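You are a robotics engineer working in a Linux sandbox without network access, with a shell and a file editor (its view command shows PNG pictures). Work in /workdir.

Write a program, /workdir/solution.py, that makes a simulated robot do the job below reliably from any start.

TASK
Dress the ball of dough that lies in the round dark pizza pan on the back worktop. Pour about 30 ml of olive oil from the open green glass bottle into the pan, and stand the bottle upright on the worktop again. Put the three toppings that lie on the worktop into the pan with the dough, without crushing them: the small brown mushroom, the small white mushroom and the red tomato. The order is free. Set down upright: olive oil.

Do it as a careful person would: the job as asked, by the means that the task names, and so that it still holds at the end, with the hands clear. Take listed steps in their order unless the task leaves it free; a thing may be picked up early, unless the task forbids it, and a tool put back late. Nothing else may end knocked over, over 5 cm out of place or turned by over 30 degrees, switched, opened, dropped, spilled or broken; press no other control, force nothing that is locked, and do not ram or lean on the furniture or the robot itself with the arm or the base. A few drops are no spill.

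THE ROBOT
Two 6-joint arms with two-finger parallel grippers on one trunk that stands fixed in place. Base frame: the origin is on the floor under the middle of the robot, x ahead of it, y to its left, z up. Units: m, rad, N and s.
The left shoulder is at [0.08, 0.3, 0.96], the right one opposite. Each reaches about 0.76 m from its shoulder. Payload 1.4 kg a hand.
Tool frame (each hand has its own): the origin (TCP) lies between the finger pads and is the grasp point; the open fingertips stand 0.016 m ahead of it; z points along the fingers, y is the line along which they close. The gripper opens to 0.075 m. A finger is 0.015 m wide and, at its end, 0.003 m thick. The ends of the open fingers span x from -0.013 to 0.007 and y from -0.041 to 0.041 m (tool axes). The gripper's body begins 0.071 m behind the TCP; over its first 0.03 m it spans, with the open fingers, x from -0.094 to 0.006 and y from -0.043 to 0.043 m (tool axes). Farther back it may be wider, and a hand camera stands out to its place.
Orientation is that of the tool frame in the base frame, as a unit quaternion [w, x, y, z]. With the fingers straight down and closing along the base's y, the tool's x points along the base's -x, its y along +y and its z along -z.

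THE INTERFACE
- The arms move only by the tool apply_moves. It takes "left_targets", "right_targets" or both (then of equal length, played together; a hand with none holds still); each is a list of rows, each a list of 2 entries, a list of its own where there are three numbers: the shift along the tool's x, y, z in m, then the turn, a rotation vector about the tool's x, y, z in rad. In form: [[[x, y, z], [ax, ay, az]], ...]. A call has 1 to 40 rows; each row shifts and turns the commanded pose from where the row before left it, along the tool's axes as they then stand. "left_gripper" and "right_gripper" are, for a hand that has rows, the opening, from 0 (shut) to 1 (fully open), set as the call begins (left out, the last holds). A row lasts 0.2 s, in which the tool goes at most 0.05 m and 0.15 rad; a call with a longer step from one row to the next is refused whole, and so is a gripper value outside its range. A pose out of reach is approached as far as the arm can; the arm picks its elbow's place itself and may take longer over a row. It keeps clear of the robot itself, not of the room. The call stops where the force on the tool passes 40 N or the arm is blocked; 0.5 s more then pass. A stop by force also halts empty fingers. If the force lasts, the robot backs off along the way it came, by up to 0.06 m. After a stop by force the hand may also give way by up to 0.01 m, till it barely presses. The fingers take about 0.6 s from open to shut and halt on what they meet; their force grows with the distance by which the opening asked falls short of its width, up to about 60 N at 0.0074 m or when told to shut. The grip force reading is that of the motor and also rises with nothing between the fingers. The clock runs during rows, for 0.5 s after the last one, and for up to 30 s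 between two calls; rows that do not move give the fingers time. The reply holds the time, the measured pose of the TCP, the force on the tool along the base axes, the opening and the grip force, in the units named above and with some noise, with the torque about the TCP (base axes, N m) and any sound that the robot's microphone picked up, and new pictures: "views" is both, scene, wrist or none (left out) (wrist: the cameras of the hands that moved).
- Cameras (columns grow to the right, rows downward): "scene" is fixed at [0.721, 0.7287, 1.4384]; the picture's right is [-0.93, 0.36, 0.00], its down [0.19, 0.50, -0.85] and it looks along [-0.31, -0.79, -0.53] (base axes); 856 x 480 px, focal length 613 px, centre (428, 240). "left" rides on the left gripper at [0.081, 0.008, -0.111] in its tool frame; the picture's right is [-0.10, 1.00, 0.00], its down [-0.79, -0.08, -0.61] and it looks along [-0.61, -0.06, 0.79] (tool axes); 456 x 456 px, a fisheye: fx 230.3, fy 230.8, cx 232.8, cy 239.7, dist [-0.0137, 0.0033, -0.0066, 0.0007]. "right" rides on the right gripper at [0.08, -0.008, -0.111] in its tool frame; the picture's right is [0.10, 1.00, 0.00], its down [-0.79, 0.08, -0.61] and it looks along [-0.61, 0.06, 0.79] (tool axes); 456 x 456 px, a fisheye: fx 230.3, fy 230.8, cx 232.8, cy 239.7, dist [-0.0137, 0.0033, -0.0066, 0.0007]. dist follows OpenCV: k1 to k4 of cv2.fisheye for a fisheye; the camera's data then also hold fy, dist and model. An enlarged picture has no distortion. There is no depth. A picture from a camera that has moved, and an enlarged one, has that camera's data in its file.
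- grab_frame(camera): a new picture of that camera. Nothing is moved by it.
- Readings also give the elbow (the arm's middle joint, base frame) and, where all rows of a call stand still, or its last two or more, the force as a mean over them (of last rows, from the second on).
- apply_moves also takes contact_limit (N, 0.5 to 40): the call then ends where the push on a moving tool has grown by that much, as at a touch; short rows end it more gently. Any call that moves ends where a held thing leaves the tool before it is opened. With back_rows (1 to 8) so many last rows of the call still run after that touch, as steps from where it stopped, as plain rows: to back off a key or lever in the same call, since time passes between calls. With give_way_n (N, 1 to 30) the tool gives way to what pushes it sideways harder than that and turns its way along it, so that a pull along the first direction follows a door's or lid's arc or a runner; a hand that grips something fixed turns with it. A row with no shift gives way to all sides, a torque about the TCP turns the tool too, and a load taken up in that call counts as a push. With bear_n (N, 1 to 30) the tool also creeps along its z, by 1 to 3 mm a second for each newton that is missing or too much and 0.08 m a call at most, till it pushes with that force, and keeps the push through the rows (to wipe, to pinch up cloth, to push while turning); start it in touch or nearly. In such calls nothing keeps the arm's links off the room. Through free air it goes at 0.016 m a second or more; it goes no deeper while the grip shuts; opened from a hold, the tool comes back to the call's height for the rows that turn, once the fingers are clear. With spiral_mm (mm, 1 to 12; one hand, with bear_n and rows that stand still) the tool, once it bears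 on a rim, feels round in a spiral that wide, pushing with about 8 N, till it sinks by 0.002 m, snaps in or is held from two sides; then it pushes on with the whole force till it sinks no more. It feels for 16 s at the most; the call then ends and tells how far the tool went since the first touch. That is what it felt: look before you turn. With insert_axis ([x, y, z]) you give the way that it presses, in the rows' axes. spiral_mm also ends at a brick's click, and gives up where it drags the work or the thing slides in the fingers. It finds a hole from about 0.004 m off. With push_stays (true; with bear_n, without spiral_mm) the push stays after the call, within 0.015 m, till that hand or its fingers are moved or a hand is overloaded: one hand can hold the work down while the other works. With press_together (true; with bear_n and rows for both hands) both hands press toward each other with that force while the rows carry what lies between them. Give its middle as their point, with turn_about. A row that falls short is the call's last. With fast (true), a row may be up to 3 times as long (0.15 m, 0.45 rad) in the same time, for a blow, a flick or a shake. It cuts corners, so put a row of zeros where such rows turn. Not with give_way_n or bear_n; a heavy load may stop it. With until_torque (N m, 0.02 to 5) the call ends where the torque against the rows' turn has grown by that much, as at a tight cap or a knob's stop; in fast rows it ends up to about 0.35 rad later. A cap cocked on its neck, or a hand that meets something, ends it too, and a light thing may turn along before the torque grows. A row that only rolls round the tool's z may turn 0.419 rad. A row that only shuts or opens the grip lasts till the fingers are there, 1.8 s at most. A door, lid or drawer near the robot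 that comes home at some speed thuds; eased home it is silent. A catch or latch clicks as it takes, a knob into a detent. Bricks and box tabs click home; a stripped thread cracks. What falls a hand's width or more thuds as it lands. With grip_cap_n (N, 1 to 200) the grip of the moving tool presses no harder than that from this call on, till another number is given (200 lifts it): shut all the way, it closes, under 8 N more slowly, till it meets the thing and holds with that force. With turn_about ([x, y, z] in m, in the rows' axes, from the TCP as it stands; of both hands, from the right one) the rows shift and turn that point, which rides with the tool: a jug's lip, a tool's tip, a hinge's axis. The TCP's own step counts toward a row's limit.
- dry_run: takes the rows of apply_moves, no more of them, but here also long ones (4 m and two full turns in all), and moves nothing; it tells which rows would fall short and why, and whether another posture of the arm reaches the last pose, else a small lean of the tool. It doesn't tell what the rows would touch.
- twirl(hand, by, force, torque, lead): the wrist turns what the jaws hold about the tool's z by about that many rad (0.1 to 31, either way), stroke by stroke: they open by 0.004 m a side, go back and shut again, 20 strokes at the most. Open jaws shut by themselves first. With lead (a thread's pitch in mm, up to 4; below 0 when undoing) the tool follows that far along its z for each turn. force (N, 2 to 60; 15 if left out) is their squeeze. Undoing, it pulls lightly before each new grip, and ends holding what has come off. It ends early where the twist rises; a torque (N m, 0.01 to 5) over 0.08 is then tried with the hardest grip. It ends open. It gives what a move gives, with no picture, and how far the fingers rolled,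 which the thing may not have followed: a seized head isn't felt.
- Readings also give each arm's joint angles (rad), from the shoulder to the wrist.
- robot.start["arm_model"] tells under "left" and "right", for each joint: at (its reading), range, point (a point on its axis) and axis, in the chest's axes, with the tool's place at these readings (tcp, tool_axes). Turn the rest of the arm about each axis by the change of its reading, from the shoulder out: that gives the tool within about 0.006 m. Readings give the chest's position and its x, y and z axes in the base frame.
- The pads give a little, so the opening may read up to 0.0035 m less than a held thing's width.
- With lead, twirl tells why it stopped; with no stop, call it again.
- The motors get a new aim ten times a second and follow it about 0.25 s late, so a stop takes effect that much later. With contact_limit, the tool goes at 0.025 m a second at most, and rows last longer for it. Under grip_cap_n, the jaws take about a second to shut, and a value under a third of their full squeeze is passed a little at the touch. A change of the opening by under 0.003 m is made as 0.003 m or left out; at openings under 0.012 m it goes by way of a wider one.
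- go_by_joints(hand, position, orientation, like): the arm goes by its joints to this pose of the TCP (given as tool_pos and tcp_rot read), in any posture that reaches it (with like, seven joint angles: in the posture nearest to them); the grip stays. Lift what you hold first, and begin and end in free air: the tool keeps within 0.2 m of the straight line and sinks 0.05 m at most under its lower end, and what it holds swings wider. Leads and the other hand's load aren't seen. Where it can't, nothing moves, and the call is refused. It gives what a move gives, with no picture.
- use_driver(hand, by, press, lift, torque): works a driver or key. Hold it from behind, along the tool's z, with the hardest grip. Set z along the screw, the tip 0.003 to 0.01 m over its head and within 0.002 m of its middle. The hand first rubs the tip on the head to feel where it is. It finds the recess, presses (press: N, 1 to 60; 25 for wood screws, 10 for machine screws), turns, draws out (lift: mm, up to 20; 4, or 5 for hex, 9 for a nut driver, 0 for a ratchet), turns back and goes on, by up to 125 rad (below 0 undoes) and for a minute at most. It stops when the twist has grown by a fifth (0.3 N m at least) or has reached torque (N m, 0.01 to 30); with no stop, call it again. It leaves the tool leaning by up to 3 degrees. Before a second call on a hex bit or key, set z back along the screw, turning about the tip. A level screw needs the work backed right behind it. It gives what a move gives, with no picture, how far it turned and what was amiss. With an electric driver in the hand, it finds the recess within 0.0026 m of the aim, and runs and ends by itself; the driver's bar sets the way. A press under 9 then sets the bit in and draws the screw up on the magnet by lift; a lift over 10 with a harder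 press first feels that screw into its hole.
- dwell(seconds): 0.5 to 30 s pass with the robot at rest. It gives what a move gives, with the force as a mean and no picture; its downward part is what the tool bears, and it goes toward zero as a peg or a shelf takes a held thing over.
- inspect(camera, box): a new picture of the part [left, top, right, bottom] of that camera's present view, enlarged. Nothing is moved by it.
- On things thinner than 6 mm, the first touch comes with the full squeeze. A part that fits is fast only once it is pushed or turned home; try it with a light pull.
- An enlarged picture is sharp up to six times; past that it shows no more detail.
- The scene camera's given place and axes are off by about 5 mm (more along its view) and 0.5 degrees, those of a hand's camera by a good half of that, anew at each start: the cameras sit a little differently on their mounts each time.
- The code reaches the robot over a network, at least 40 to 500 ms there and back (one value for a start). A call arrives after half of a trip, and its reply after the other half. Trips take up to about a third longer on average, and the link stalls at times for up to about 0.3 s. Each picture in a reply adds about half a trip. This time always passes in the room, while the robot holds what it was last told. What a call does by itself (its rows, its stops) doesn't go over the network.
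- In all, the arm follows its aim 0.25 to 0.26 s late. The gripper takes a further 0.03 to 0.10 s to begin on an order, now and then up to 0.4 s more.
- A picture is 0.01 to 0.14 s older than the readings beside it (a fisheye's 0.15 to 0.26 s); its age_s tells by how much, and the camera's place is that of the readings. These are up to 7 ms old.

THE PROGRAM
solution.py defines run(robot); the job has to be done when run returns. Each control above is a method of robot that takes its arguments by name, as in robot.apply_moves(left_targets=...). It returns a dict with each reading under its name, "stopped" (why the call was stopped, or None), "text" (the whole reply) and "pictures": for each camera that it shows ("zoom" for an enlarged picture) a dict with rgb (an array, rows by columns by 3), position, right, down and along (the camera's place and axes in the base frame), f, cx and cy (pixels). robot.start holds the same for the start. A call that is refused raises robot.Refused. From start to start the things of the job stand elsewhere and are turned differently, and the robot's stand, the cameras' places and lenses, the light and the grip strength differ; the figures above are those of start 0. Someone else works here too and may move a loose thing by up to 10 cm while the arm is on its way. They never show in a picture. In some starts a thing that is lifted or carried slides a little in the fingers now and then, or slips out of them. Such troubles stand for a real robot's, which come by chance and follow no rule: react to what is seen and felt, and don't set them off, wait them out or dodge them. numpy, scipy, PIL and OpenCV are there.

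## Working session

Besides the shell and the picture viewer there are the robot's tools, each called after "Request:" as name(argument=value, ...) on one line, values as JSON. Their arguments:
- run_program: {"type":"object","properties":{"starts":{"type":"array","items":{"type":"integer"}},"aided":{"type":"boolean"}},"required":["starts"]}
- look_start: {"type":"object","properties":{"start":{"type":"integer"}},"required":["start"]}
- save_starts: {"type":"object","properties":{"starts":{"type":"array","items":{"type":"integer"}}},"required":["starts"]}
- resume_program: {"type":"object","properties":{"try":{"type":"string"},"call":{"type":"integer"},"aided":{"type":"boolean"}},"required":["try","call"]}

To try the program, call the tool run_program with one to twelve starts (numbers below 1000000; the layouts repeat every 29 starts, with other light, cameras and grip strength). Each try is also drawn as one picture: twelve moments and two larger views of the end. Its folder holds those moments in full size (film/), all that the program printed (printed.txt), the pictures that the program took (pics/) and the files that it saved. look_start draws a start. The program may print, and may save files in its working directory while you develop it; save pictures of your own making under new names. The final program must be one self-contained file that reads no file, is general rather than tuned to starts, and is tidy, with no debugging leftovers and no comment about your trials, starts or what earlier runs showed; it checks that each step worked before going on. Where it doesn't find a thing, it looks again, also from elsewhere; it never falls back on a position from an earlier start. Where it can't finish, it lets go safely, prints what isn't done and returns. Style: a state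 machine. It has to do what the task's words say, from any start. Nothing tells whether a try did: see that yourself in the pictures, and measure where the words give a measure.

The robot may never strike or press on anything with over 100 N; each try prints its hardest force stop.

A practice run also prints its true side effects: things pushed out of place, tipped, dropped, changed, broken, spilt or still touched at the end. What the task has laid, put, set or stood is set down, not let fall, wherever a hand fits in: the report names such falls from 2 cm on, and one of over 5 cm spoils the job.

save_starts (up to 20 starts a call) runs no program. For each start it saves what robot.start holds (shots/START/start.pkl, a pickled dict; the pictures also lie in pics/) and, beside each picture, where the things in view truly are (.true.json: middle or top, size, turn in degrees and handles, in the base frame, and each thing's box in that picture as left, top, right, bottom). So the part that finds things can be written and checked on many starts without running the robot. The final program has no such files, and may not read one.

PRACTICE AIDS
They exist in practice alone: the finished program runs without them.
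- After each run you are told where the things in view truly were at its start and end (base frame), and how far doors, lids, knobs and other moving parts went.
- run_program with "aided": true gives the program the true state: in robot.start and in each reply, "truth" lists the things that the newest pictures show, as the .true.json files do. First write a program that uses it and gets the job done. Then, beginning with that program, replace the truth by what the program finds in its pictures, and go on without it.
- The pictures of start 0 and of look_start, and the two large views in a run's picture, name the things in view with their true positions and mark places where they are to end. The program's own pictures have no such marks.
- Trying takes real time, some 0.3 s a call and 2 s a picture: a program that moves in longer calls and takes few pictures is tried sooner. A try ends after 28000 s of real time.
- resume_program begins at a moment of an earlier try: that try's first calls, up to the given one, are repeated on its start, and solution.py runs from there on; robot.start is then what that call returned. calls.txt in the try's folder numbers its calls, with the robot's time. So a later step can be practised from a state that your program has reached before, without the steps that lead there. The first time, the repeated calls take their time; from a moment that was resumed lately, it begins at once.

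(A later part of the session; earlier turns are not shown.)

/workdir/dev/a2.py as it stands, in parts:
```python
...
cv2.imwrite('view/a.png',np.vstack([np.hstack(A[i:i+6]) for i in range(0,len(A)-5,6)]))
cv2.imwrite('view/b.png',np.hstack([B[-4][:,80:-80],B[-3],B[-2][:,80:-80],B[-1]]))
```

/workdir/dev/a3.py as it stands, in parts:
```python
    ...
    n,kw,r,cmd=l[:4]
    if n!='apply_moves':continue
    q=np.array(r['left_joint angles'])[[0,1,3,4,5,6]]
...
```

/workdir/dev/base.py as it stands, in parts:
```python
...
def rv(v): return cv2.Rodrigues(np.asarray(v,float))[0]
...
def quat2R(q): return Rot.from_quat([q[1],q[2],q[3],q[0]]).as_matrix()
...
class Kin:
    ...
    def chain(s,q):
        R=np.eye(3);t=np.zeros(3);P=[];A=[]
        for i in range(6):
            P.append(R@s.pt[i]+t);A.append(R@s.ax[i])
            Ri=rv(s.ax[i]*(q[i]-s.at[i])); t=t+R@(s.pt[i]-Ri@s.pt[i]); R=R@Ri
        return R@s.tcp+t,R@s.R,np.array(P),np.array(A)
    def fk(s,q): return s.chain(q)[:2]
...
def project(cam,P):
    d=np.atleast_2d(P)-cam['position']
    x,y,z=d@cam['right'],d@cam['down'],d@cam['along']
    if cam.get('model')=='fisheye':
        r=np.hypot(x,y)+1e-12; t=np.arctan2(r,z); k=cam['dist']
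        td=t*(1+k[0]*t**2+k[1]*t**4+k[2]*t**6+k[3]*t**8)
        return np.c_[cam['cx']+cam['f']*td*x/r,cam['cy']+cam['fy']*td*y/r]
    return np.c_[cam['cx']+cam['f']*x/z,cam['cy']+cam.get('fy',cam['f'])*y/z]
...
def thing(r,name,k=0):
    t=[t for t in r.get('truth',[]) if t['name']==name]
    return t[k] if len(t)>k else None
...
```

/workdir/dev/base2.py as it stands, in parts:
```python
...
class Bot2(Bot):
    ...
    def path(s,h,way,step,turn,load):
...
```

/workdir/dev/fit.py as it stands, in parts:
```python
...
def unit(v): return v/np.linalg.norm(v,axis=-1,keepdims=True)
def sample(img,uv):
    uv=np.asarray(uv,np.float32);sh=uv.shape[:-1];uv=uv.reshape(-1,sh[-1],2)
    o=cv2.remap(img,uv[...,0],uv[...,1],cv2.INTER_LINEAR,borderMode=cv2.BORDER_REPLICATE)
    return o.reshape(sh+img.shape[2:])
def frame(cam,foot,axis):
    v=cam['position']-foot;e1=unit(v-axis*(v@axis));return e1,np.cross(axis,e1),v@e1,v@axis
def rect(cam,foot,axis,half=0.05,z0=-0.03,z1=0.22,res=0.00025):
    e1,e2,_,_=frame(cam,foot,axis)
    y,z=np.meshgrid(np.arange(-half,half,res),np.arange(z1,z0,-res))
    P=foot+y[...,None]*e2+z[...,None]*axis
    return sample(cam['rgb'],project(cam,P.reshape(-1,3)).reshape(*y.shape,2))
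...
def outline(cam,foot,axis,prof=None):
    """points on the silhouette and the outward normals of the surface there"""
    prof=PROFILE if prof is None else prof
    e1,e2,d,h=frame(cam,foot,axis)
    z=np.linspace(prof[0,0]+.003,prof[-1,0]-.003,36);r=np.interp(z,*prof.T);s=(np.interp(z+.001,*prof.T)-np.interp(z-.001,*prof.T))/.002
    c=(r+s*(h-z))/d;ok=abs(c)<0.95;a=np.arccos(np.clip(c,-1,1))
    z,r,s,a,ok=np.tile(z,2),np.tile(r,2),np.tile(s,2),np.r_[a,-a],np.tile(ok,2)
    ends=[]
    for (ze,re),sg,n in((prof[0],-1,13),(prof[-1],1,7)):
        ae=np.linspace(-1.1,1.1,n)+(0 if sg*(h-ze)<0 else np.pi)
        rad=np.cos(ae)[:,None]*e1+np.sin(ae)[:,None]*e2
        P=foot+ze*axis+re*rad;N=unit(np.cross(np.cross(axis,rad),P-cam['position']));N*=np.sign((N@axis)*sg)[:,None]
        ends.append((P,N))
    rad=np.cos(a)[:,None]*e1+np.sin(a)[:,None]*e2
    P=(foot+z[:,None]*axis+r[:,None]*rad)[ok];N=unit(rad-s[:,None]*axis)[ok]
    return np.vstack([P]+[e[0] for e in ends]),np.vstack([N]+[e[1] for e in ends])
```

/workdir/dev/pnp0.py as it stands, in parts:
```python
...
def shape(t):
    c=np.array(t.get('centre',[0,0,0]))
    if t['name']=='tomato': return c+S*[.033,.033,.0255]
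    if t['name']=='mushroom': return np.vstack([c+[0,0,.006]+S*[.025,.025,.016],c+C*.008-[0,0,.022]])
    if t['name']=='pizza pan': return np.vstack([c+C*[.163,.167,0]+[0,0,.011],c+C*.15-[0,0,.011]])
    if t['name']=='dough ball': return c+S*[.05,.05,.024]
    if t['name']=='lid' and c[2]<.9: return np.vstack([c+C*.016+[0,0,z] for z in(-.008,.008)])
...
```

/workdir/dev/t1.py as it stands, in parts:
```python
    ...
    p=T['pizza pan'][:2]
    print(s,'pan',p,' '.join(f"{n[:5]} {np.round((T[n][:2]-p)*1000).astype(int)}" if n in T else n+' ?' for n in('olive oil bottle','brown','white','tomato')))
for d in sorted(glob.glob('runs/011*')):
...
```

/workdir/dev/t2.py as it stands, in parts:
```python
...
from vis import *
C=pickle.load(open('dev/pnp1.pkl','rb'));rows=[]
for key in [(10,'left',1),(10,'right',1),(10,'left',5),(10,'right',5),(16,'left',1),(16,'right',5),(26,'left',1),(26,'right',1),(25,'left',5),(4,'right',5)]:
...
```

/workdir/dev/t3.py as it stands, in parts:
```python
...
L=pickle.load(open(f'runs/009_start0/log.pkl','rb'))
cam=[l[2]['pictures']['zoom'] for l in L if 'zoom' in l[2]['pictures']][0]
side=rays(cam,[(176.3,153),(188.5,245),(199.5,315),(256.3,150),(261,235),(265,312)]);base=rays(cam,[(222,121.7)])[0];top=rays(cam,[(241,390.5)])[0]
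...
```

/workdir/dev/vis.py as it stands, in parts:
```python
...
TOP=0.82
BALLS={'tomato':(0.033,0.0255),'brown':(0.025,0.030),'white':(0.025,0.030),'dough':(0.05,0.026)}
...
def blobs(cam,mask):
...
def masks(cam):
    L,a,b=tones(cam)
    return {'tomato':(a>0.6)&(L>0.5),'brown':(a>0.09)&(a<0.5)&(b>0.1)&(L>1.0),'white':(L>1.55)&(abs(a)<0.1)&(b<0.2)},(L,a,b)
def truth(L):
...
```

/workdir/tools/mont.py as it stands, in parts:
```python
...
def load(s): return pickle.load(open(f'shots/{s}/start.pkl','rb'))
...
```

View /workdir/view/a.png

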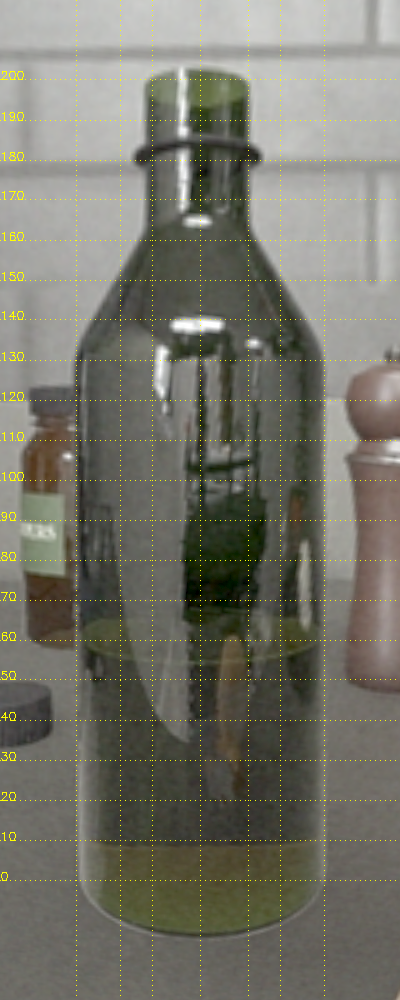

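```bash
cd /workdir; sed -i 's/^PROFILE=.*/PROFILE=np.array([(0.001,0.0300),(0.004,0.0305),(0.131,0.0305),(0.164,0.013),(0.198,0.013)])/' dev/fit.py; cat >> dev/fit.py <<'E'
def logs(cam):
    lg=np.log(cv2.GaussianBlur(cam['rgb'].astype(np.float32),(0,0),0.6)+10)
    return np.dstack([lg.mean(2),lg[...,0]-lg[...,1],lg[...,1]-lg[...,2]])
def edge_scores(img,uv,n,reach):
    """strength of an edge with calm outside, along each normal, in half pixels"""
    t=np.arange(-reach-1,reach+4.1,0.5);tan=n[:,::-1]*[1,-1]
    prof=np.mean([sample(img,uv[:,None]+t[None,:,None]*n[:,None]+k*tan[:,None]) for k in(-2,-1,0,1,2)],0)
    g=np.linalg.norm(prof[:,4:]-prof[:,:-4],axis=2);g=g*g/(g*g+0.1**2)
    m=g.shape[1]-6
    return g[:,:m]-0.6*(g[:,5:5+m]+g[:,6:6+m])/2
def fit_edges(cam,shape,x0,sigma,seen=None,rounds=(1,0.35,0.12)):
    img=logs(cam);x0=np.array(x0,float);x=x0.copy();sigma=np.array(sigma,float);rng=np.random.default_rng(0)
    for wide in rounds:
        P,N=shape(x);uv=project(cam,P);n=unit(project(cam,P+1e-4*N)-uv)
        J=np.stack([((project(cam,shape(x+1e-2*s)[0])-uv)*n).sum(1)*100 for s in np.diag(sigma)],1)
        ok=np.ones(len(P),bool) if seen is None else seen(P,uv)
        uv,n,J=uv[ok],n[ok],J[ok]
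        reach=int(3*wide*np.linalg.norm(J,axis=1).max())+3
        S=edge_scores(img,uv,n,reach).astype(np.float32);i=np.arange(len(S))
        mean=np.zeros(len(x));cov=np.eye(len(x))*wide**2;off=(x-x0)/sigma
        for it in range(7):
            spread=np.sqrt(np.einsum('ij,jk,ik->i',J,cov,J).mean())
            Sb=cv2.GaussianBlur(S,(2*int(spread)+3,1),max(0.3,spread*0.35))
            d=rng.multivariate_normal(mean,cov,2500)
            k=np.clip(np.rint((d@J.T+reach)*2).astype(int),0,S.shape[1]-1)
            sc=Sb[i,k].mean(1)-0.004*((d+off)**2).sum(1)
            best=d[np.argsort(sc)[-40:]];mean=best.mean(0);cov=1.3*np.cov(best.T)+1e-6*np.eye(len(x))
        x=x+mean*sigma
    k=np.clip(np.rint((J@mean+reach)*2).astype(int),0,S.shape[1]-1)
    return x,S[i,k].mean()
def bottle_pose(x): return x[:3],unit(np.r_[x[3:5],1])
E
python3 - <<'E'
import re
s=open('/workdir/dev/fit.py').read()
s=s.replace("c=(r+s*(h-z))/d;ok=abs(c)<0.95;a=np.arccos(np.clip(c,-1,1))","c=(r+s*(h-z))/d;ok=np.ones(len(z),bool);a=np.arccos(np.clip(c,-.9,.9))")
s=s.replace("(0 if sg*(h-ze)<0 else np.pi)","(0 if sg*(h-ze)<0 else np.pi)")
open('/workdir/dev/fit.py','w').write(s)
E
cat > dev/t4.py <<'E'
import sys;sys.path.insert(0,'dev')
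from fit import *
ims=[]
for run in ('008','009','010'):
    L=pickle.load(open(f'runs/{run}_start0/log.pkl','rb'))
    for j,l in enumerate(L):
        if l[0]=='inspect' and l[1]['camera']=='left' and L[j-1][0]=='apply_moves':
            cam=l[2]['pictures']['zoom'];bt=np.array(thing(L[j-1][2],'olive oil bottle')['centre'])
            t=time.time()
            x,sc=fit_edges(cam,lambda x:outline(cam,*bottle_pose(x)),[*bt[:2],0.808,0.07,0.01],[.007,.007,.007,.03,.03])
            print(run,j,x,bt,round(sc,2),round(time.time()-t,2))
            foot,ax=bottle_pose(x)
            im=rect(cam,foot,ax,half=0.036)[...,::-1];im=(255*(im/255.)**.6).astype(np.uint8)
            for z in range(0,210,10): y=int((0.22-z/1e3)/0.00025);im[y,:30:2]=(0,255,255);im[y,-30::2]=(0,255,255);cv2.putText(im,str(z),(0,y),0,.4,(0,255,255))
            for yy in (-30.5,30.5): im[::9,int((yy+36)*4)]=(0,255,255)
            ims.append(im)
cv2.imwrite('view/a.png',np.hstack(ims))
E
python3 dev/t4.py
```

```text
008 3 [0.5872 0.3268 0.8047 0.05   0.0129] [0.586 0.326 0.919] 0.76 0.05
008 49 [0.5834 0.329  0.803  0.0288 0.0152] [0.585 0.328 0.919] 0.77 0.05
009 3 [0.5853 0.3262 0.8045 0.0651 0.0171] [0.586 0.326 0.919] 0.76 0.05
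009 30 [0.584  0.3205 0.8044 0.0908 0.0204] [0.588 0.323 0.919] 0.73 0.05
010 3 [0.5856 0.3268 0.8051 0.0634 0.0174] [0.586 0.326 0.919] 0.75 0.05
010 37 [0.5975 0.3329 0.8016 0.0755 0.0154] [0.601 0.332 0.919] 0.72 0.05
```

View /workdir/view/a.png

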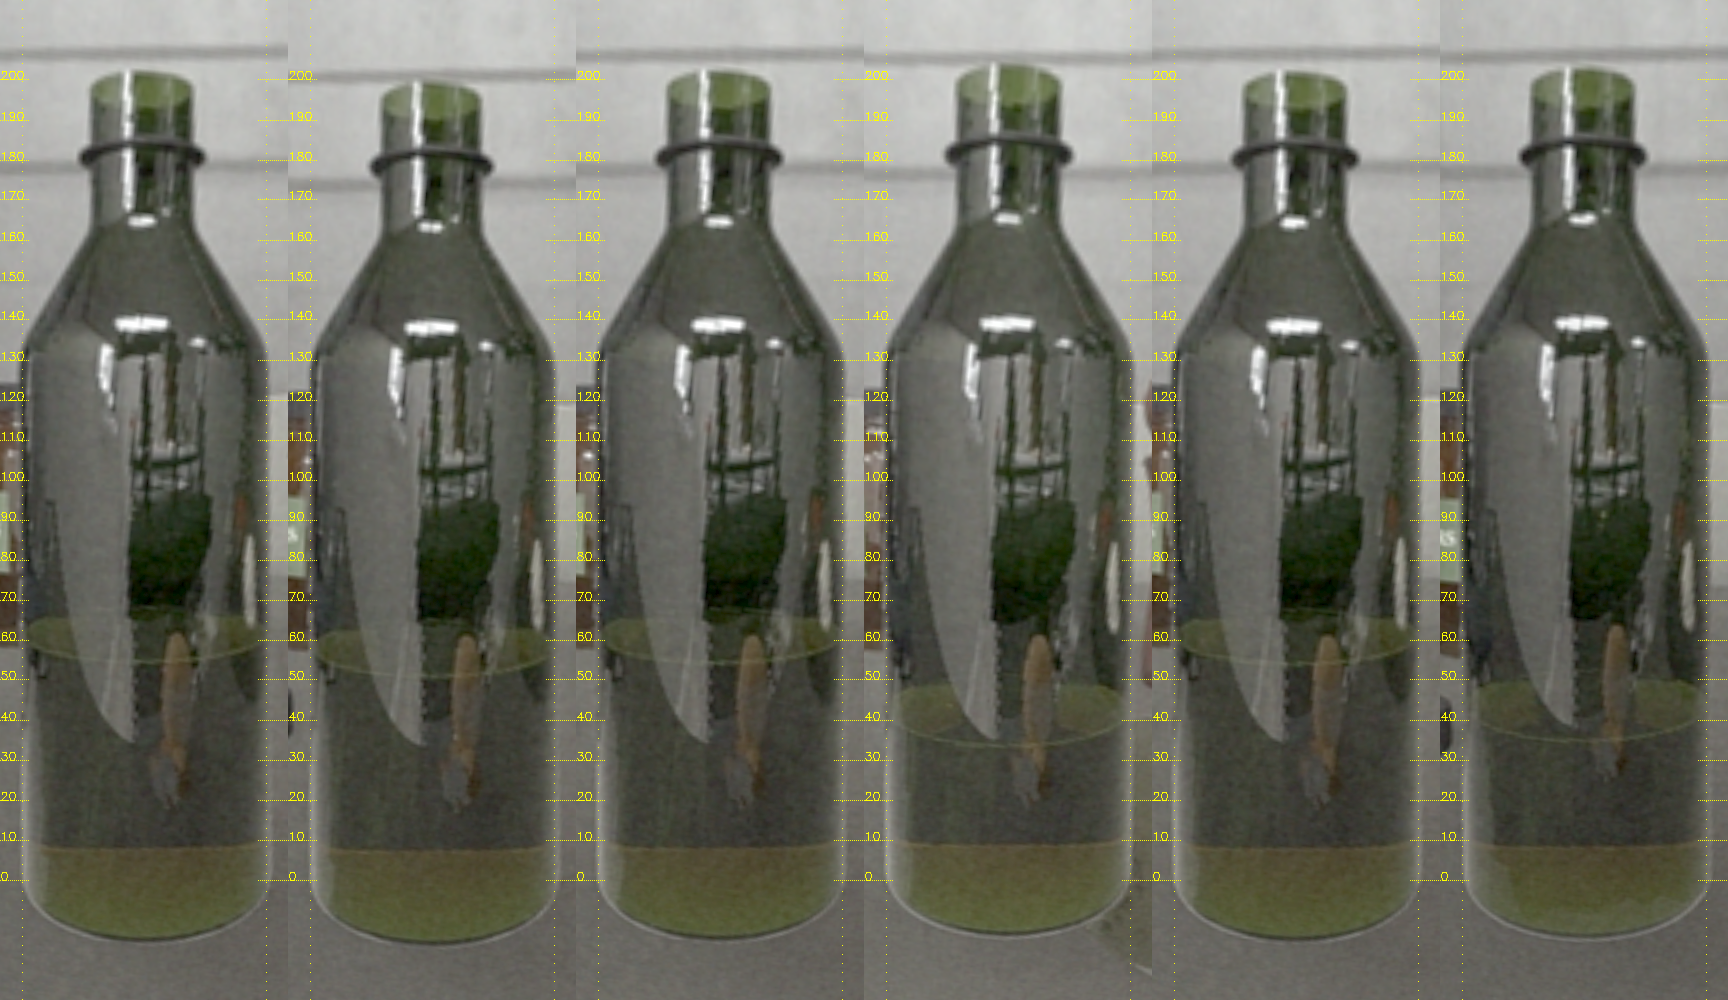

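```bash
cd /workdir; cat >> dev/fit.py <<'E'
RIM_R,RIM_Z,FLOOR_Z=0.164,0.842,0.826
def rim(x,n=72):
    a=np.linspace(0,2*np.pi,n,endpoint=False);N=np.c_[np.cos(a),np.sin(a),0*a]@rv([-x[4],x[3],0]).T
    return x[:3]+RIM_R*N,N
def topview(cam,x,half=0.18,res=0.001,z=FLOOR_Z-RIM_Z):
    g=np.arange(-half,half,res);Y,X=np.meshgrid(-g,-g)
    P=x[:3]+np.c_[X.ravel(),Y.ravel(),np.full(X.size,z)]@rv([-x[4],x[3],0]).T
    return sample(cam['rgb'],project(cam,P).reshape(*X.shape,2))
E
cat > dev/t5.py <<'E'
import sys;sys.path.insert(0,'dev')
from fit import *
ims=[]
L=pickle.load(open(f'runs/010_start0/log.pkl','rb'))
Z=[(l[2]['pictures']['zoom'],[m[2]['time_s'] for m in L[:j+1] if 'time_s' in m[2]][-1]) for j,l in enumerate(L) if l[0]=='inspect' and l[1]['camera']=='right']
cam=Z[0][0]
x,sc=fit_edges(cam,rim,[0.67,0,0.842,0,0],[.02,.02,.02,.07,.07]);print(x,sc)
x,sc=fit_edges(cam,rim,x,[.007,.007,.007,.03,.03]);print(x,sc)
ref=np.log(cv2.GaussianBlur(topview(cam,x).astype(np.float32),(0,0),1.5)+5)
for c,t in Z:
    im=topview(c,x);lg=np.log(cv2.GaussianBlur(im.astype(np.float32),(0,0),1.5)+5)
    d=lg-ref;d-=np.median(d,axis=(0,1))
    dd=np.dstack([d[...,1]-d[...,2],d[...,0]-d[...,1],d.mean(2)])
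    im=(255*(im[...,::-1]/255.)**.6).astype(np.uint8);cv2.circle(im,(180,180),148,(0,255,255));cv2.circle(im,(180,180),50,(0,255,255));cv2.putText(im,str(t),(4,14),0,.5,(0,255,255))
    ims.append(np.vstack([im,np.clip(128+dd[...,::-1]*[300,600,600],0,255).astype(np.uint8)]))
ims=ims[1:2]+ims[3:4]+ims[5:]
cv2.imwrite('view/a.png',np.vstack([np.hstack(ims[:5]),np.hstack(ims[5:10])]))
E
python3 dev/t5.py; cat > dev/t6.py <<'E'
import sys;sys.path.insert(0,'dev')
from fit import *
C=pickle.load(open('dev/pnp1.pkl','rb'));ims=[]
for k in BALLS:
  c=[]
  for key,(cam,T,n) in C.items():
    v=np.r_[T[k][:2],0.845]-cam['position'];d=np.linalg.norm(v);uv=project(cam,cam['position']+v)[0]
    if uv[1]<230 and np.hypot(*(uv-[233,240]))+50*.2/d<235 and d<0.36: c.append((np.degrees(np.arcsin(-v[2]/d)),d,key))
  c.sort();row=[]
  for e,d,key in [c[i] for i in np.linspace(0,len(c)-1,6).astype(int)]:
    cam,T,n=C[key];P=np.r_[T[k][:2],0.845];z=unit(P-cam['position']);r=unit(np.cross(z,[0,0,1]));dn=np.cross(z,r)
    g=np.arange(-.06,.06,.0004);X,Y=np.meshgrid(g,g)
    im=sample(cam['rgb'],project(cam,(P+X[...,None]*r+Y[...,None]*dn).reshape(-1,3)).reshape(*X.shape,2))[...,::-1].copy()
    im[::25,::25]=(255,255,0);cv2.putText(im,f'{key} e{e:.0f} d{d:.2f}',(4,14),0,.45,(0,255,255));row.append(im)
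  ims.append(np.hstack(row))
cv2.imwrite('view/b.png',np.vstack(ims))
E
python3 dev/t6.py
```

```text
[ 0.6994  0.0341  0.8159 -0.0269 -0.0217] 0.4815882
[ 0.7004  0.0367  0.814  -0.0304 -0.022 ] 0.46959978Traceback (most recent call last):
  File "/workdir/dev/t6.py", line 10, in <module>
    for e,d,key in [c[i] for i in np.linspace(0,len(c)-1,6).astype(int)]:
                    ~^^^
IndexError: list index out of range
```

View /workdir/view/a.png

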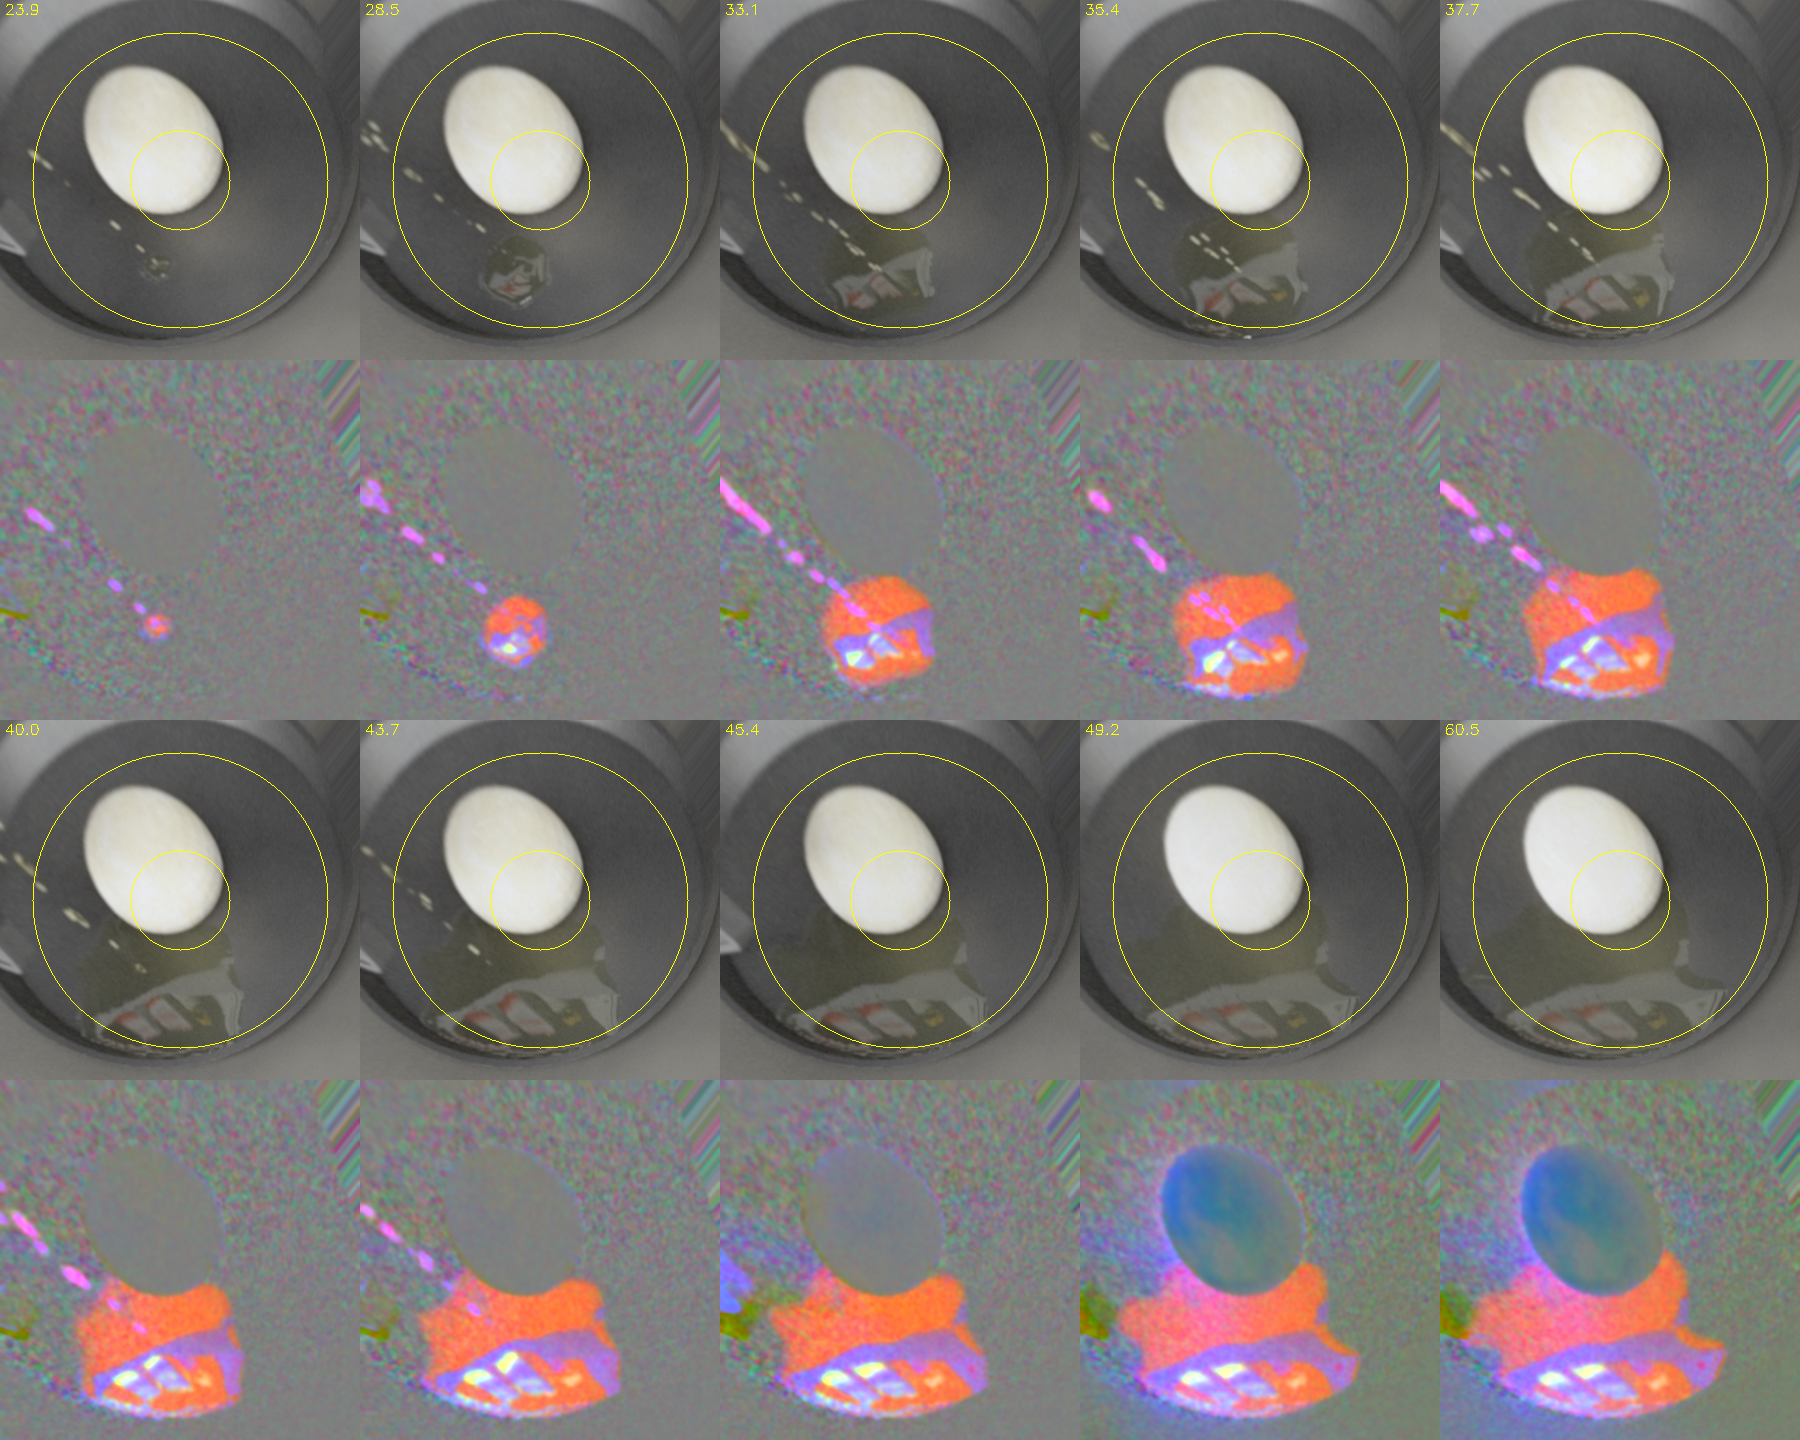

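View /workdir/view/b.png

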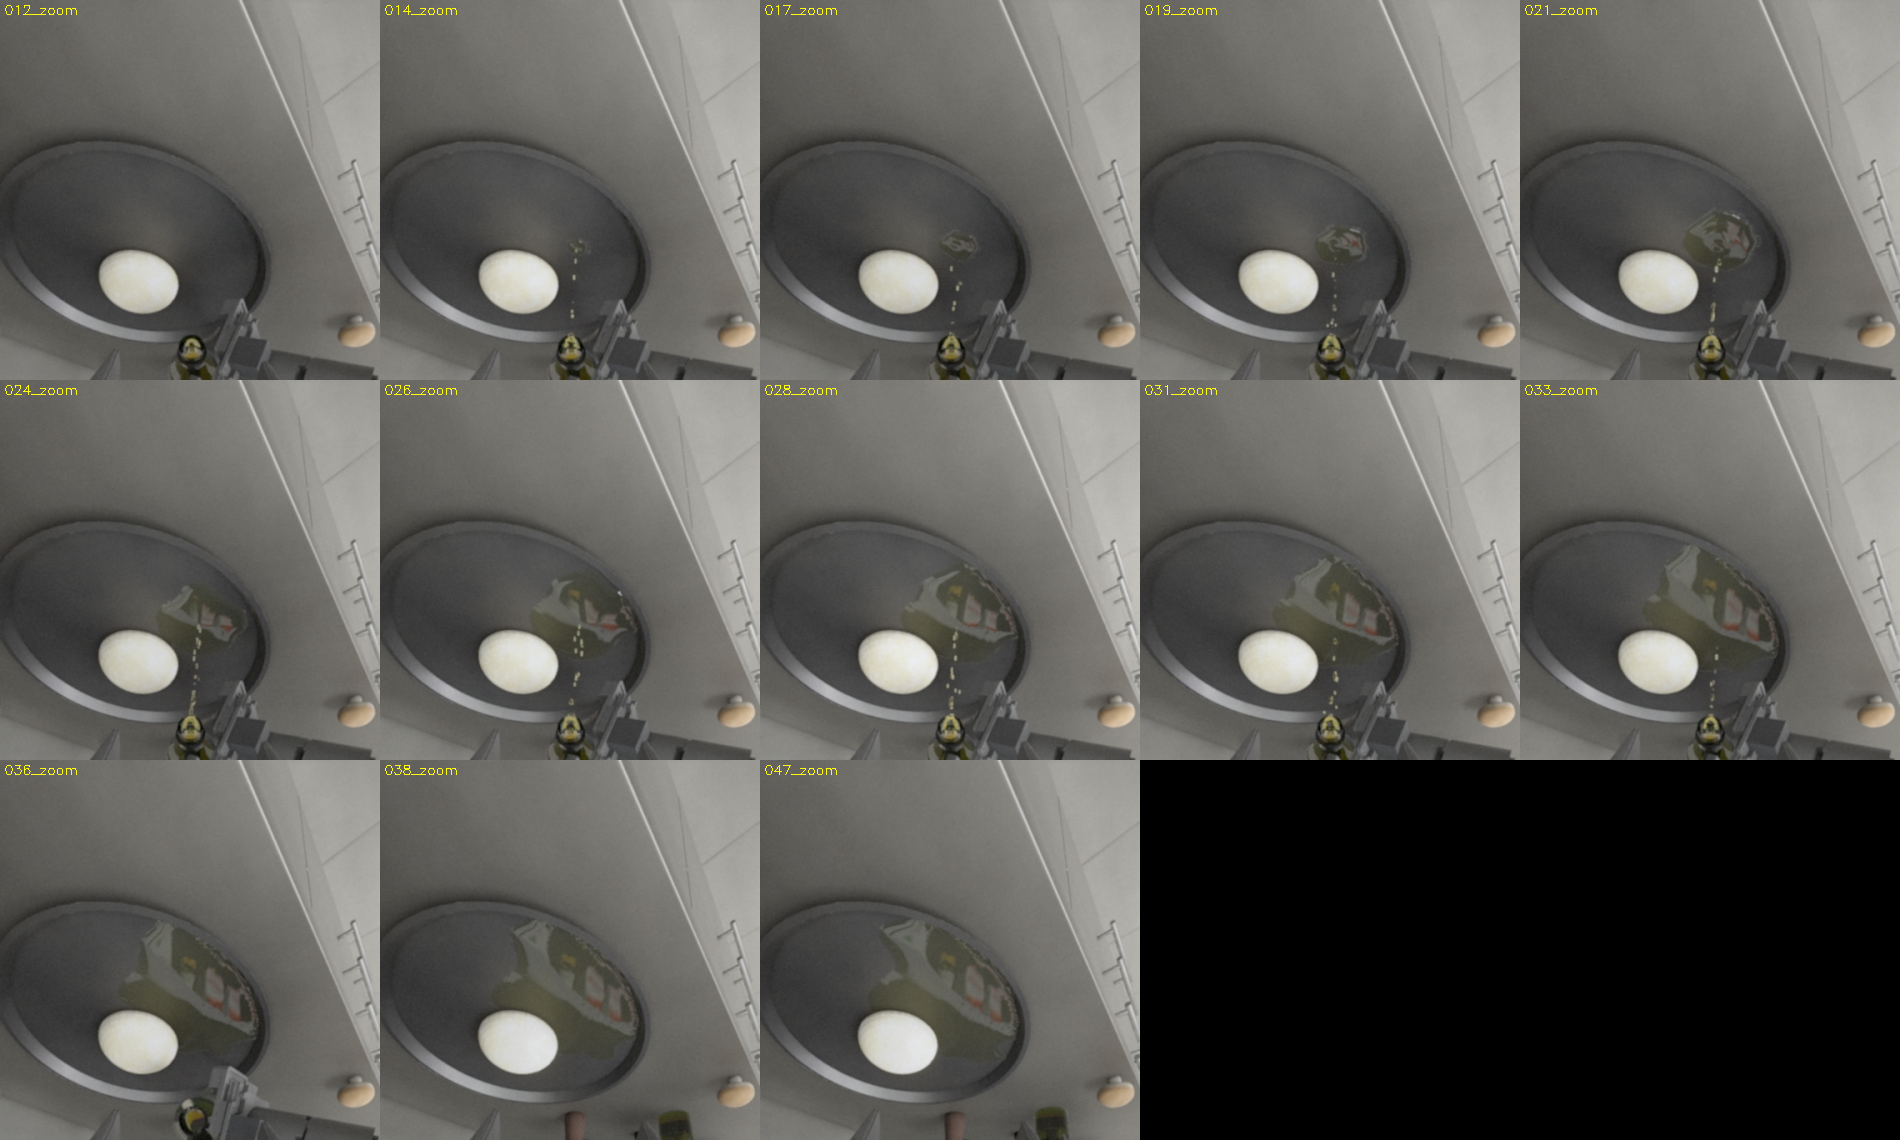

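```bash
cd /workdir; sed -i 's/and d<0.36/and d<(0.36 if k!="dough" else 0.5)/; s/np.hypot(\*(uv-\[233,240\]))+50\*.2\/d<235/np.hypot(*(uv-[233,240]))+6\/d<245/' dev/t6.py; python3 dev/t6.py
```

```text
(no output)
```

View /workdir/view/b.png

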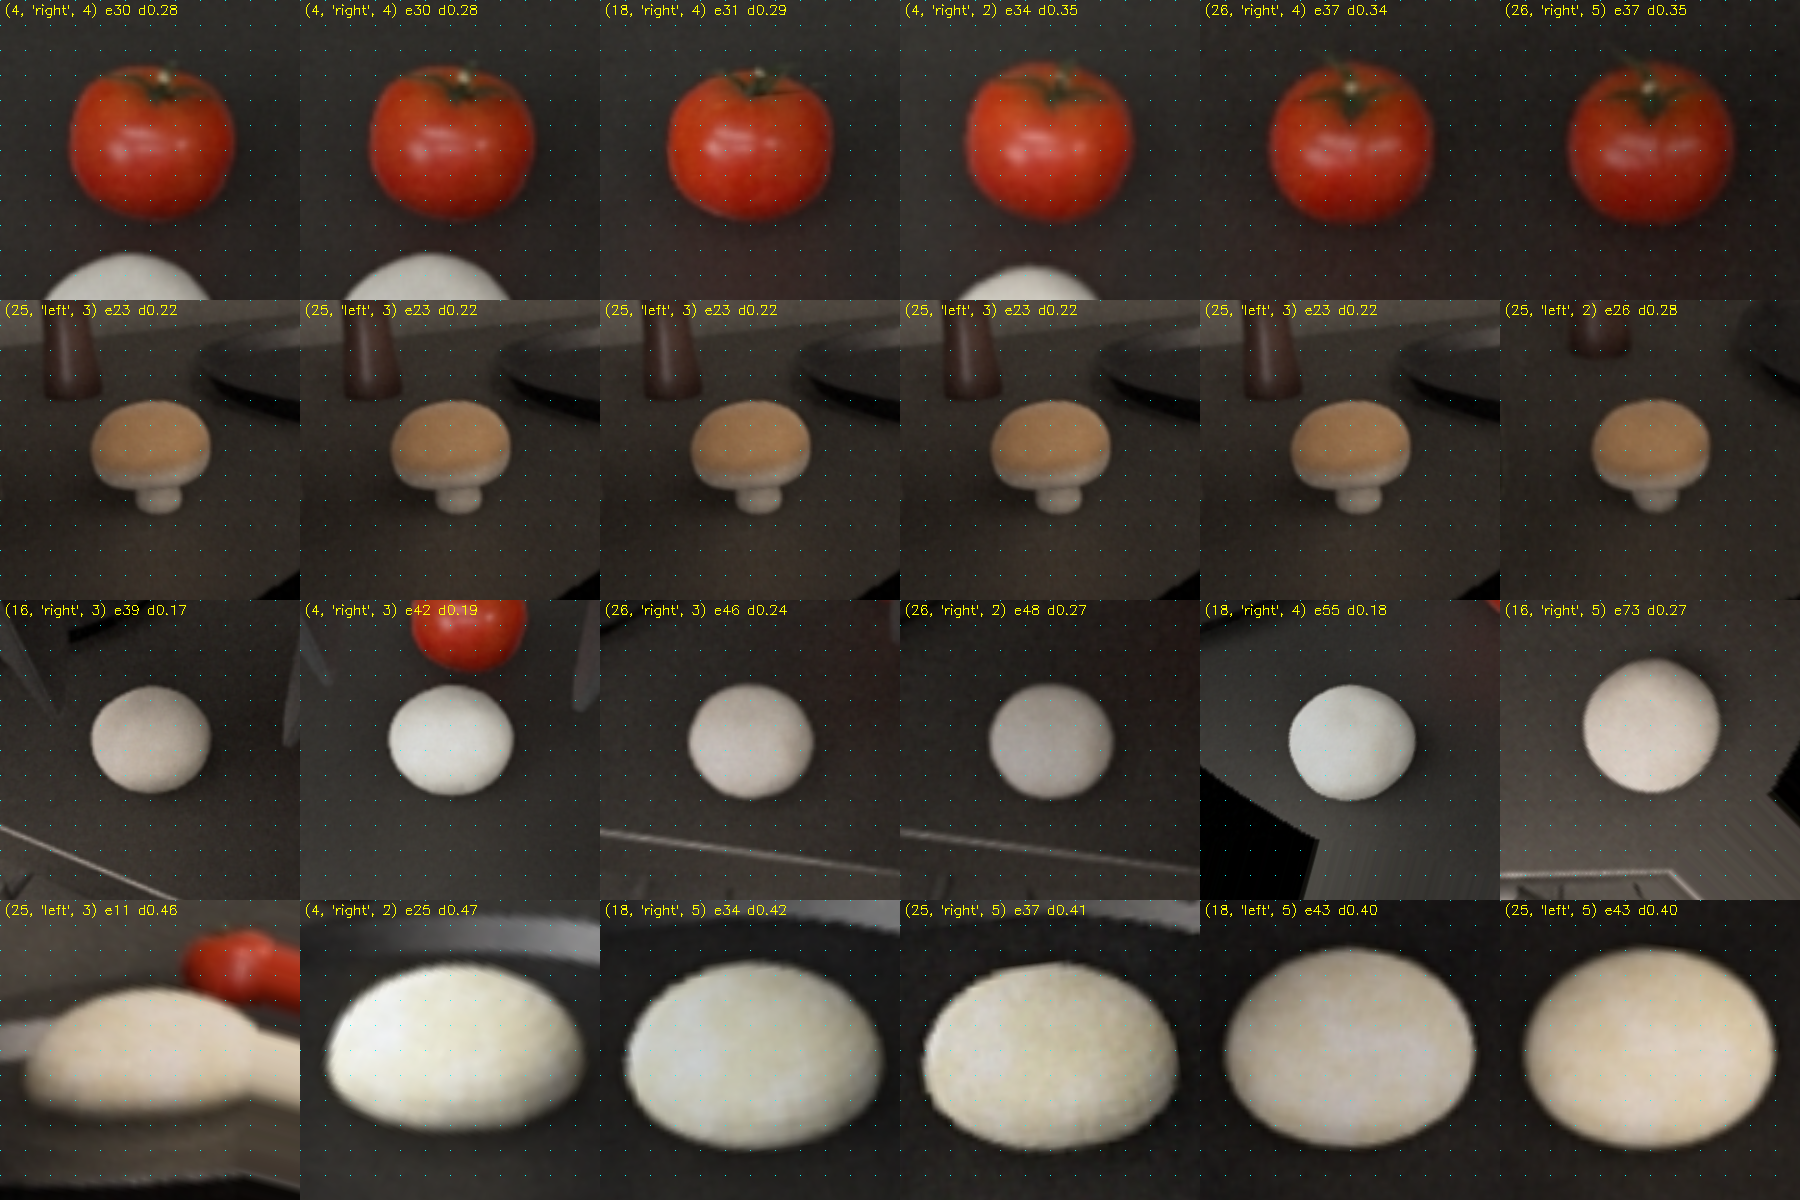

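```bash
cd /workdir; cat >> dev/fit.py <<'E'
UP=np.array([0,0,1.])
SHAPE={'tomato':(0.033,0.027,0.0255),'brown':(0.0245,0.015,0.029),'white':(0.025,0.016,0.029),'dough':(0.05,0.024,0.024)}
def ball(cam,name,seed):
    """direction and angular radius of a round thing, from its edge"""
    rgb=cam['rgb'].astype(np.float32);sig=cv2.GaussianBlur(rgb[...,0]-rgb[...,1] if name=='tomato' else rgb[...,0],(0,0),0.7)
    a,c,_=SHAPE[name];way,ang=seed['way'],seed['ang']
    phi=np.linspace(0,2*np.pi,48,endpoint=False)
    for lo,hi in((0.6,1.5),(0.8,1.2)):
        e1=unit(np.cross(way,UP));e2=np.cross(way,e1);flat=np.sqrt(a*a*way[2]**2+c*c*(1-way[2]**2))/a
        step=0.5/cam['f'];r=np.arange(lo*ang-2*step,hi*ang+2*step,step)
        dirs=np.cos(phi)[:,None]*e1+flat*np.sin(phi)[:,None]*e2
        uv=project(cam,(cam['position']+way+r[None,:,None]*dirs[:,None]).reshape(-1,3)).reshape(48,-1,2)
        prof=sample(sig,uv);g=prof[:,:-2]-prof[:,2:];k=np.clip(g.argmax(1),2,g.shape[1]-3);i=np.arange(48)[:,None]
        w=np.maximum(g[i,k[:,None]+np.arange(-2,3)],1e-3)**2
        rho=r[k+1]+step*(w@np.arange(-2,3))/w.sum(1)
        e=uv[i[:,0],k+1];ok=(np.hypot(e[:,0]-cam['cx'],e[:,1]-cam['cy'])<243)&(e.min(1)>2)&(e.max(1)<453) if cam.get('model')=='fisheye' else (e.min(1)>2)&(e[:,0]<cam['rgb'].shape[1]-3)&(e[:,1]<cam['rgb'].shape[0]-3)
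        if ok.sum()<24: return None
        pts=(rho[:,None]*np.c_[np.cos(phi),np.sin(phi)])[ok];tol=0.025*ang+0.3/cam['f']
        f=least_squares(lambda x:(np.linalg.norm(pts-x[:2],axis=1)-x[2])/tol,[0,0,np.median(rho[ok])],loss='cauchy',x_scale=ang)
        way=unit(way+f.x[0]*e1+flat*f.x[1]*e2);ang=f.x[2]
    return dict(way=way,ang=np.arctan(ang),good=(abs(f.fun)<2).sum()/48)
E
cat > dev/t7.py <<'E'
import sys;sys.path.insert(0,'dev')
from fit import *
data={}
for s in (10,16,26,25,4,18):
    L=pickle.load(open(f'runs/011_start{s}/log.pkl','rb'));T=truth(L)
    for h in('left','right'):
      kin=Kin(L[0][2]['arm_model'][h],np.array(L[0][2]['chest position']));D_=[]
      for i,l in enumerate(L):
        cam=l[2]['pictures'].get(h)
        if cam is None: continue
        tcp=np.array(l[2][h+'_tool_pos']);Rt=quat2R(l[2][h+'_tcp_rot']);q=np.array(l[2][h+'_joint angles'])[[0,1,3,4,5,6]]
        M,_=masks(cam);B={k:blobs(cam,m) for k,m in M.items()};B['dough']=B['white'];obs=[]
        for k,(r,z) in BALLS.items():
            P=np.r_[T[k][:2],TOP+z];v=P-cam['position'];d=np.linalg.norm(v)
            c=[o for o in B[k] if o['way']@v/d>np.cos(.25) and abs(np.log(r/np.sin(o['ang'])/d))<0.25 and o['fill']>0.8 and o['ratio']>0.4]
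            if c:
                o=ball(cam,k,max(c,key=lambda o:o['way']@v))
                if o and o['good']>0.7: obs.append((k,T[k][:2],o))
        if obs: D_.append((i,q,tcp,Rt,cam['position'],obs))
      data[s,h]=(kin,D_)
pickle.dump(data,open('dev/obs.pkl','wb'))
E
python3 dev/t7.py; cat > dev/t8.py <<'E'
import sys;sys.path.insert(0,'dev')
from fit import *
data=pickle.load(open('dev/obs.pkl','rb'));names=list(SHAPE)
def model(mode,kin,x,q,tcp,Rt):
    if mode=='tool': return Rt@rv(x[:3])@Rt.T,tcp+x[3:6]
    p0,R0,P,A=kin.chain(q);dq=x[:6].copy()
    if mode=='flex':
        tau=np.cross(A,p0-0.1*R0[:,2]-P)[:,2];dq-=x[6]*tau*[1,1,1,8,8,8]
    p1,R1=kin.fk(q+dq);return R1@R0.T,tcp+p1-p0
for mode in('tool','joint','flex'):
  g=np.array([[SHAPE[k][0],SHAPE[k][2]] for k in names]+[[0,0]]);X={k:np.zeros(9+(mode=='flex')) for k in data}
  def res(key,x,g):
    kin,D_=data[key];out=[];lab=[]
    for i,q,tcp,Rt,cp,obs in D_:
        R,p=model(mode,kin,x,q,tcp,Rt);pos=p+R@(cp-tcp+Rt@x[-3:])
        for k,xy,o in obs:
            r,z=g[names.index(k)];v=np.r_[xy,TOP+z]-pos;d=np.linalg.norm(v)
            out+=list((R@o['way']-v/d)*230)+[(o['ang']-np.arcsin(r/d))*230-g[4,0]]
    return np.array(out)
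  sig=np.r_[[.1,.1,.1,.015,.015,.015] if mode=='tool' else [.03,.03,.03,.1,.1,.1],[.1]*(mode=='flex'),[.002]*3]
  for it in range(3):
    for k in data: X[k]=least_squares(lambda x:np.r_[res(k,x,g),x/sig],X[k],loss='soft_l1').x
    g0=g;g=least_squares(lambda y:np.r_[np.concatenate([res(k,X[k],y.reshape(5,2)) for k in data]),y[9]],g.ravel(),loss='soft_l1').x.reshape(5,2)
  print(mode,g.ravel())
  for k in data:
    r=res(k,X[k],g).reshape(-1,4);print('  ',k,len(r),'dir %.2f size %.2f'%(np.sqrt((r[:,:3]**2).sum(1).mean()),np.sqrt((r[:,3]**2).mean())),np.round(np.degrees(X[k][:6]),1) if mode!='tool' else '',np.round(X[k][6:]*1e3,1))
E
python3 dev/t8.py
```

```text
tool [ 0.0353  0.0277  0.0252  0.0309  0.0265  0.0275  0.0534  0.0201 -0.7426  0.    ]
   (10, 'left') 8 dir 2.35 size 0.38  [21.1 -1.5 -1.4]
   (10, 'right') 15 dir 1.91 size 0.53  [  0.4   0.4 -18.2]
   (16, 'left') 11 dir 0.84 size 0.65  [-4.   0.   3.6]
   (16, 'right') 12 dir 2.29 size 0.86  [  6.4   0.  -11.8]
   (26, 'left') 11 dir 11.61 size 0.88  [-1.5 -0.3  0.5]
   (26, 'right') 13 dir 1.62 size 0.69  [ 3.2 -0.2 -6.2]
   (25, 'left') 15 dir 3.18 size 0.56  [-18.6   1.2  -1.6]
   (25, 'right') 13 dir 1.97 size 0.58  [ 0.5 -0.1 -1.4]
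   (4, 'left') 9 dir 1.24 size 0.55  [-0.9 -0.4 -0.5]
   (4, 'right') 15 dir 2.03 size 0.62  [  5.8   3.  -13.1]
   (18, 'left') 7 dir 1.65 size 0.61  [-0.8 -0.9 -0.1]
   (18, 'right') 16 dir 1.27 size 0.85  [  0.4   2.9 -10. ]
joint [ 0.036   0.0271  0.0251  0.0304  0.0274  0.0267  0.0539  0.0204 -0.9333  0.    ]
   (10, 'left') 8 dir 2.82 size 0.70 [ 0.2  3.2 -1.1  1.6  3.1  0.9] [ -0.5  -6.9 -20.4]
   (10, 'right') 15 dir 1.42 size 0.45 [ 1.2  1.2  0.1 -0.1  2.4  0.3] [  1.6   0.2 -14.6]
   (16, 'left') 11 dir 0.82 size 0.67 [-0.2 -0.  -0.6 -1.  -1.2  1.2] [-1.5  4.4  1.6]
   (16, 'right') 12 dir 3.75 size 0.73 [-0.6  5.2 -3.7  5.7 -0.2  2.5] [-3.2 -2.1 -2.8]
   (26, 'left') 11 dir 9.85 size 1.03 [ 3.   1.3 -0.1 -5.3  1.4  1.5] [3.6 6.7 2.9]
   (26, 'right') 13 dir 1.67 size 0.67 [-0.5 -0.1  0.6  0.7 -0.9 -0. ] [-1.5 -0.2 -3.6]
   (25, 'left') 15 dir 1.59 size 0.61 [ 0.8 -1.9  1.5 -4.5  0.2 -3.7] [ 2.3  0.9 -6.8]
   (25, 'right') 13 dir 1.39 size 0.59 [-0.6  2.4 -3.2  3.  -0.6 -4.5] [-1.2  4.6 -0.1]
   (4, 'left') 9 dir 1.13 size 0.87 [ 0.   1.1 -1.9  0.6 -0.5 -3.3] [-0.8 -0.9 -4.7]
   (4, 'right') 15 dir 2.55 size 0.69 [-0.2  3.  -2.5  3.1  0.   4.6] [ -1.1   0.9 -12.9]
   (18, 'left') 7 dir 1.92 size 0.95 [ 1.8 -1.3  1.2 -4.2  3.2  1.2] [ 0.7  1.2 -2.8]
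   (18, 'right') 16 dir 1.37 size 0.81 [ 0.9  2.6 -2.1  2.   2.1 -0. ] [ 0.4  0.8 -8.6]
flex [ 0.0358  0.0271  0.0251  0.0302  0.0272  0.0267  0.0538  0.0203 -0.8666  0.    ]
   (10, 'left') 8 dir 1.82 size 0.59 [ 0.2 -2.5  0.7  0.4  3.5  0.7] [ 68.1   0.6 -10.9  -2.7]
   (10, 'right') 15 dir 1.51 size 0.49 [ 1.2 -1.2 -0.1  0.4  2.4  0.3] [32.7  0.3  0.5 -4.1]
   (16, 'left') 11 dir 0.84 size 0.66 [-0.3  0.1 -0.5 -1.  -1.3  1.2] [-2.1 -1.5  4.3  0.9]
   (16, 'right') 12 dir 3.78 size 0.79 [-0.6  4.8 -4.2  5.8 -0.1  2.5] [14.1 -3.  -1.6 -0.5]
   (26, 'left') 11 dir 8.76 size 0.44 [ 1.1  2.5  0.2 -3.8 -0.5 -1.8] [-65.4  -1.4   2.4   0.6]
   (26, 'right') 13 dir 1.56 size 0.67 [-0.2 -1.   0.3  0.8 -0.6  0.1] [14.5 -1.1 -0.4  0.2]
   (25, 'left') 15 dir 1.52 size 0.60 [ 0.7 -1.6  1.7 -4.6  0.1 -3.7] [-5.3  2.   0.9 -8.4]
   (25, 'right') 13 dir 1.39 size 0.59 [-0.6  2.5 -3.3  3.1 -0.6 -4.5] [-0.6 -1.1  4.7 -0. ]
   (4, 'left') 9 dir 1.06 size 0.82 [ 0.1  0.3 -2.5  1.1 -0.2 -3.4] [14.9 -0.4 -2.6 -1.3]
   (4, 'right') 15 dir 2.45 size 0.66 [-0.3  0.7 -2.6  3.4  0.   4.5] [30.6 -0.9  1.3 -0.4]
   (18, 'left') 7 dir 1.08 size 0.68 [ 2.4 -3.9  0.1 -3.1  4.3  1.5] [45.3  0.2  0.1 -0.3]
   (18, 'right') 16 dir 1.47 size 0.82 [ 0.9  1.8 -2.2  2.2  2.1 -0. ] [11.5  0.7  0.9 -4.4]
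```

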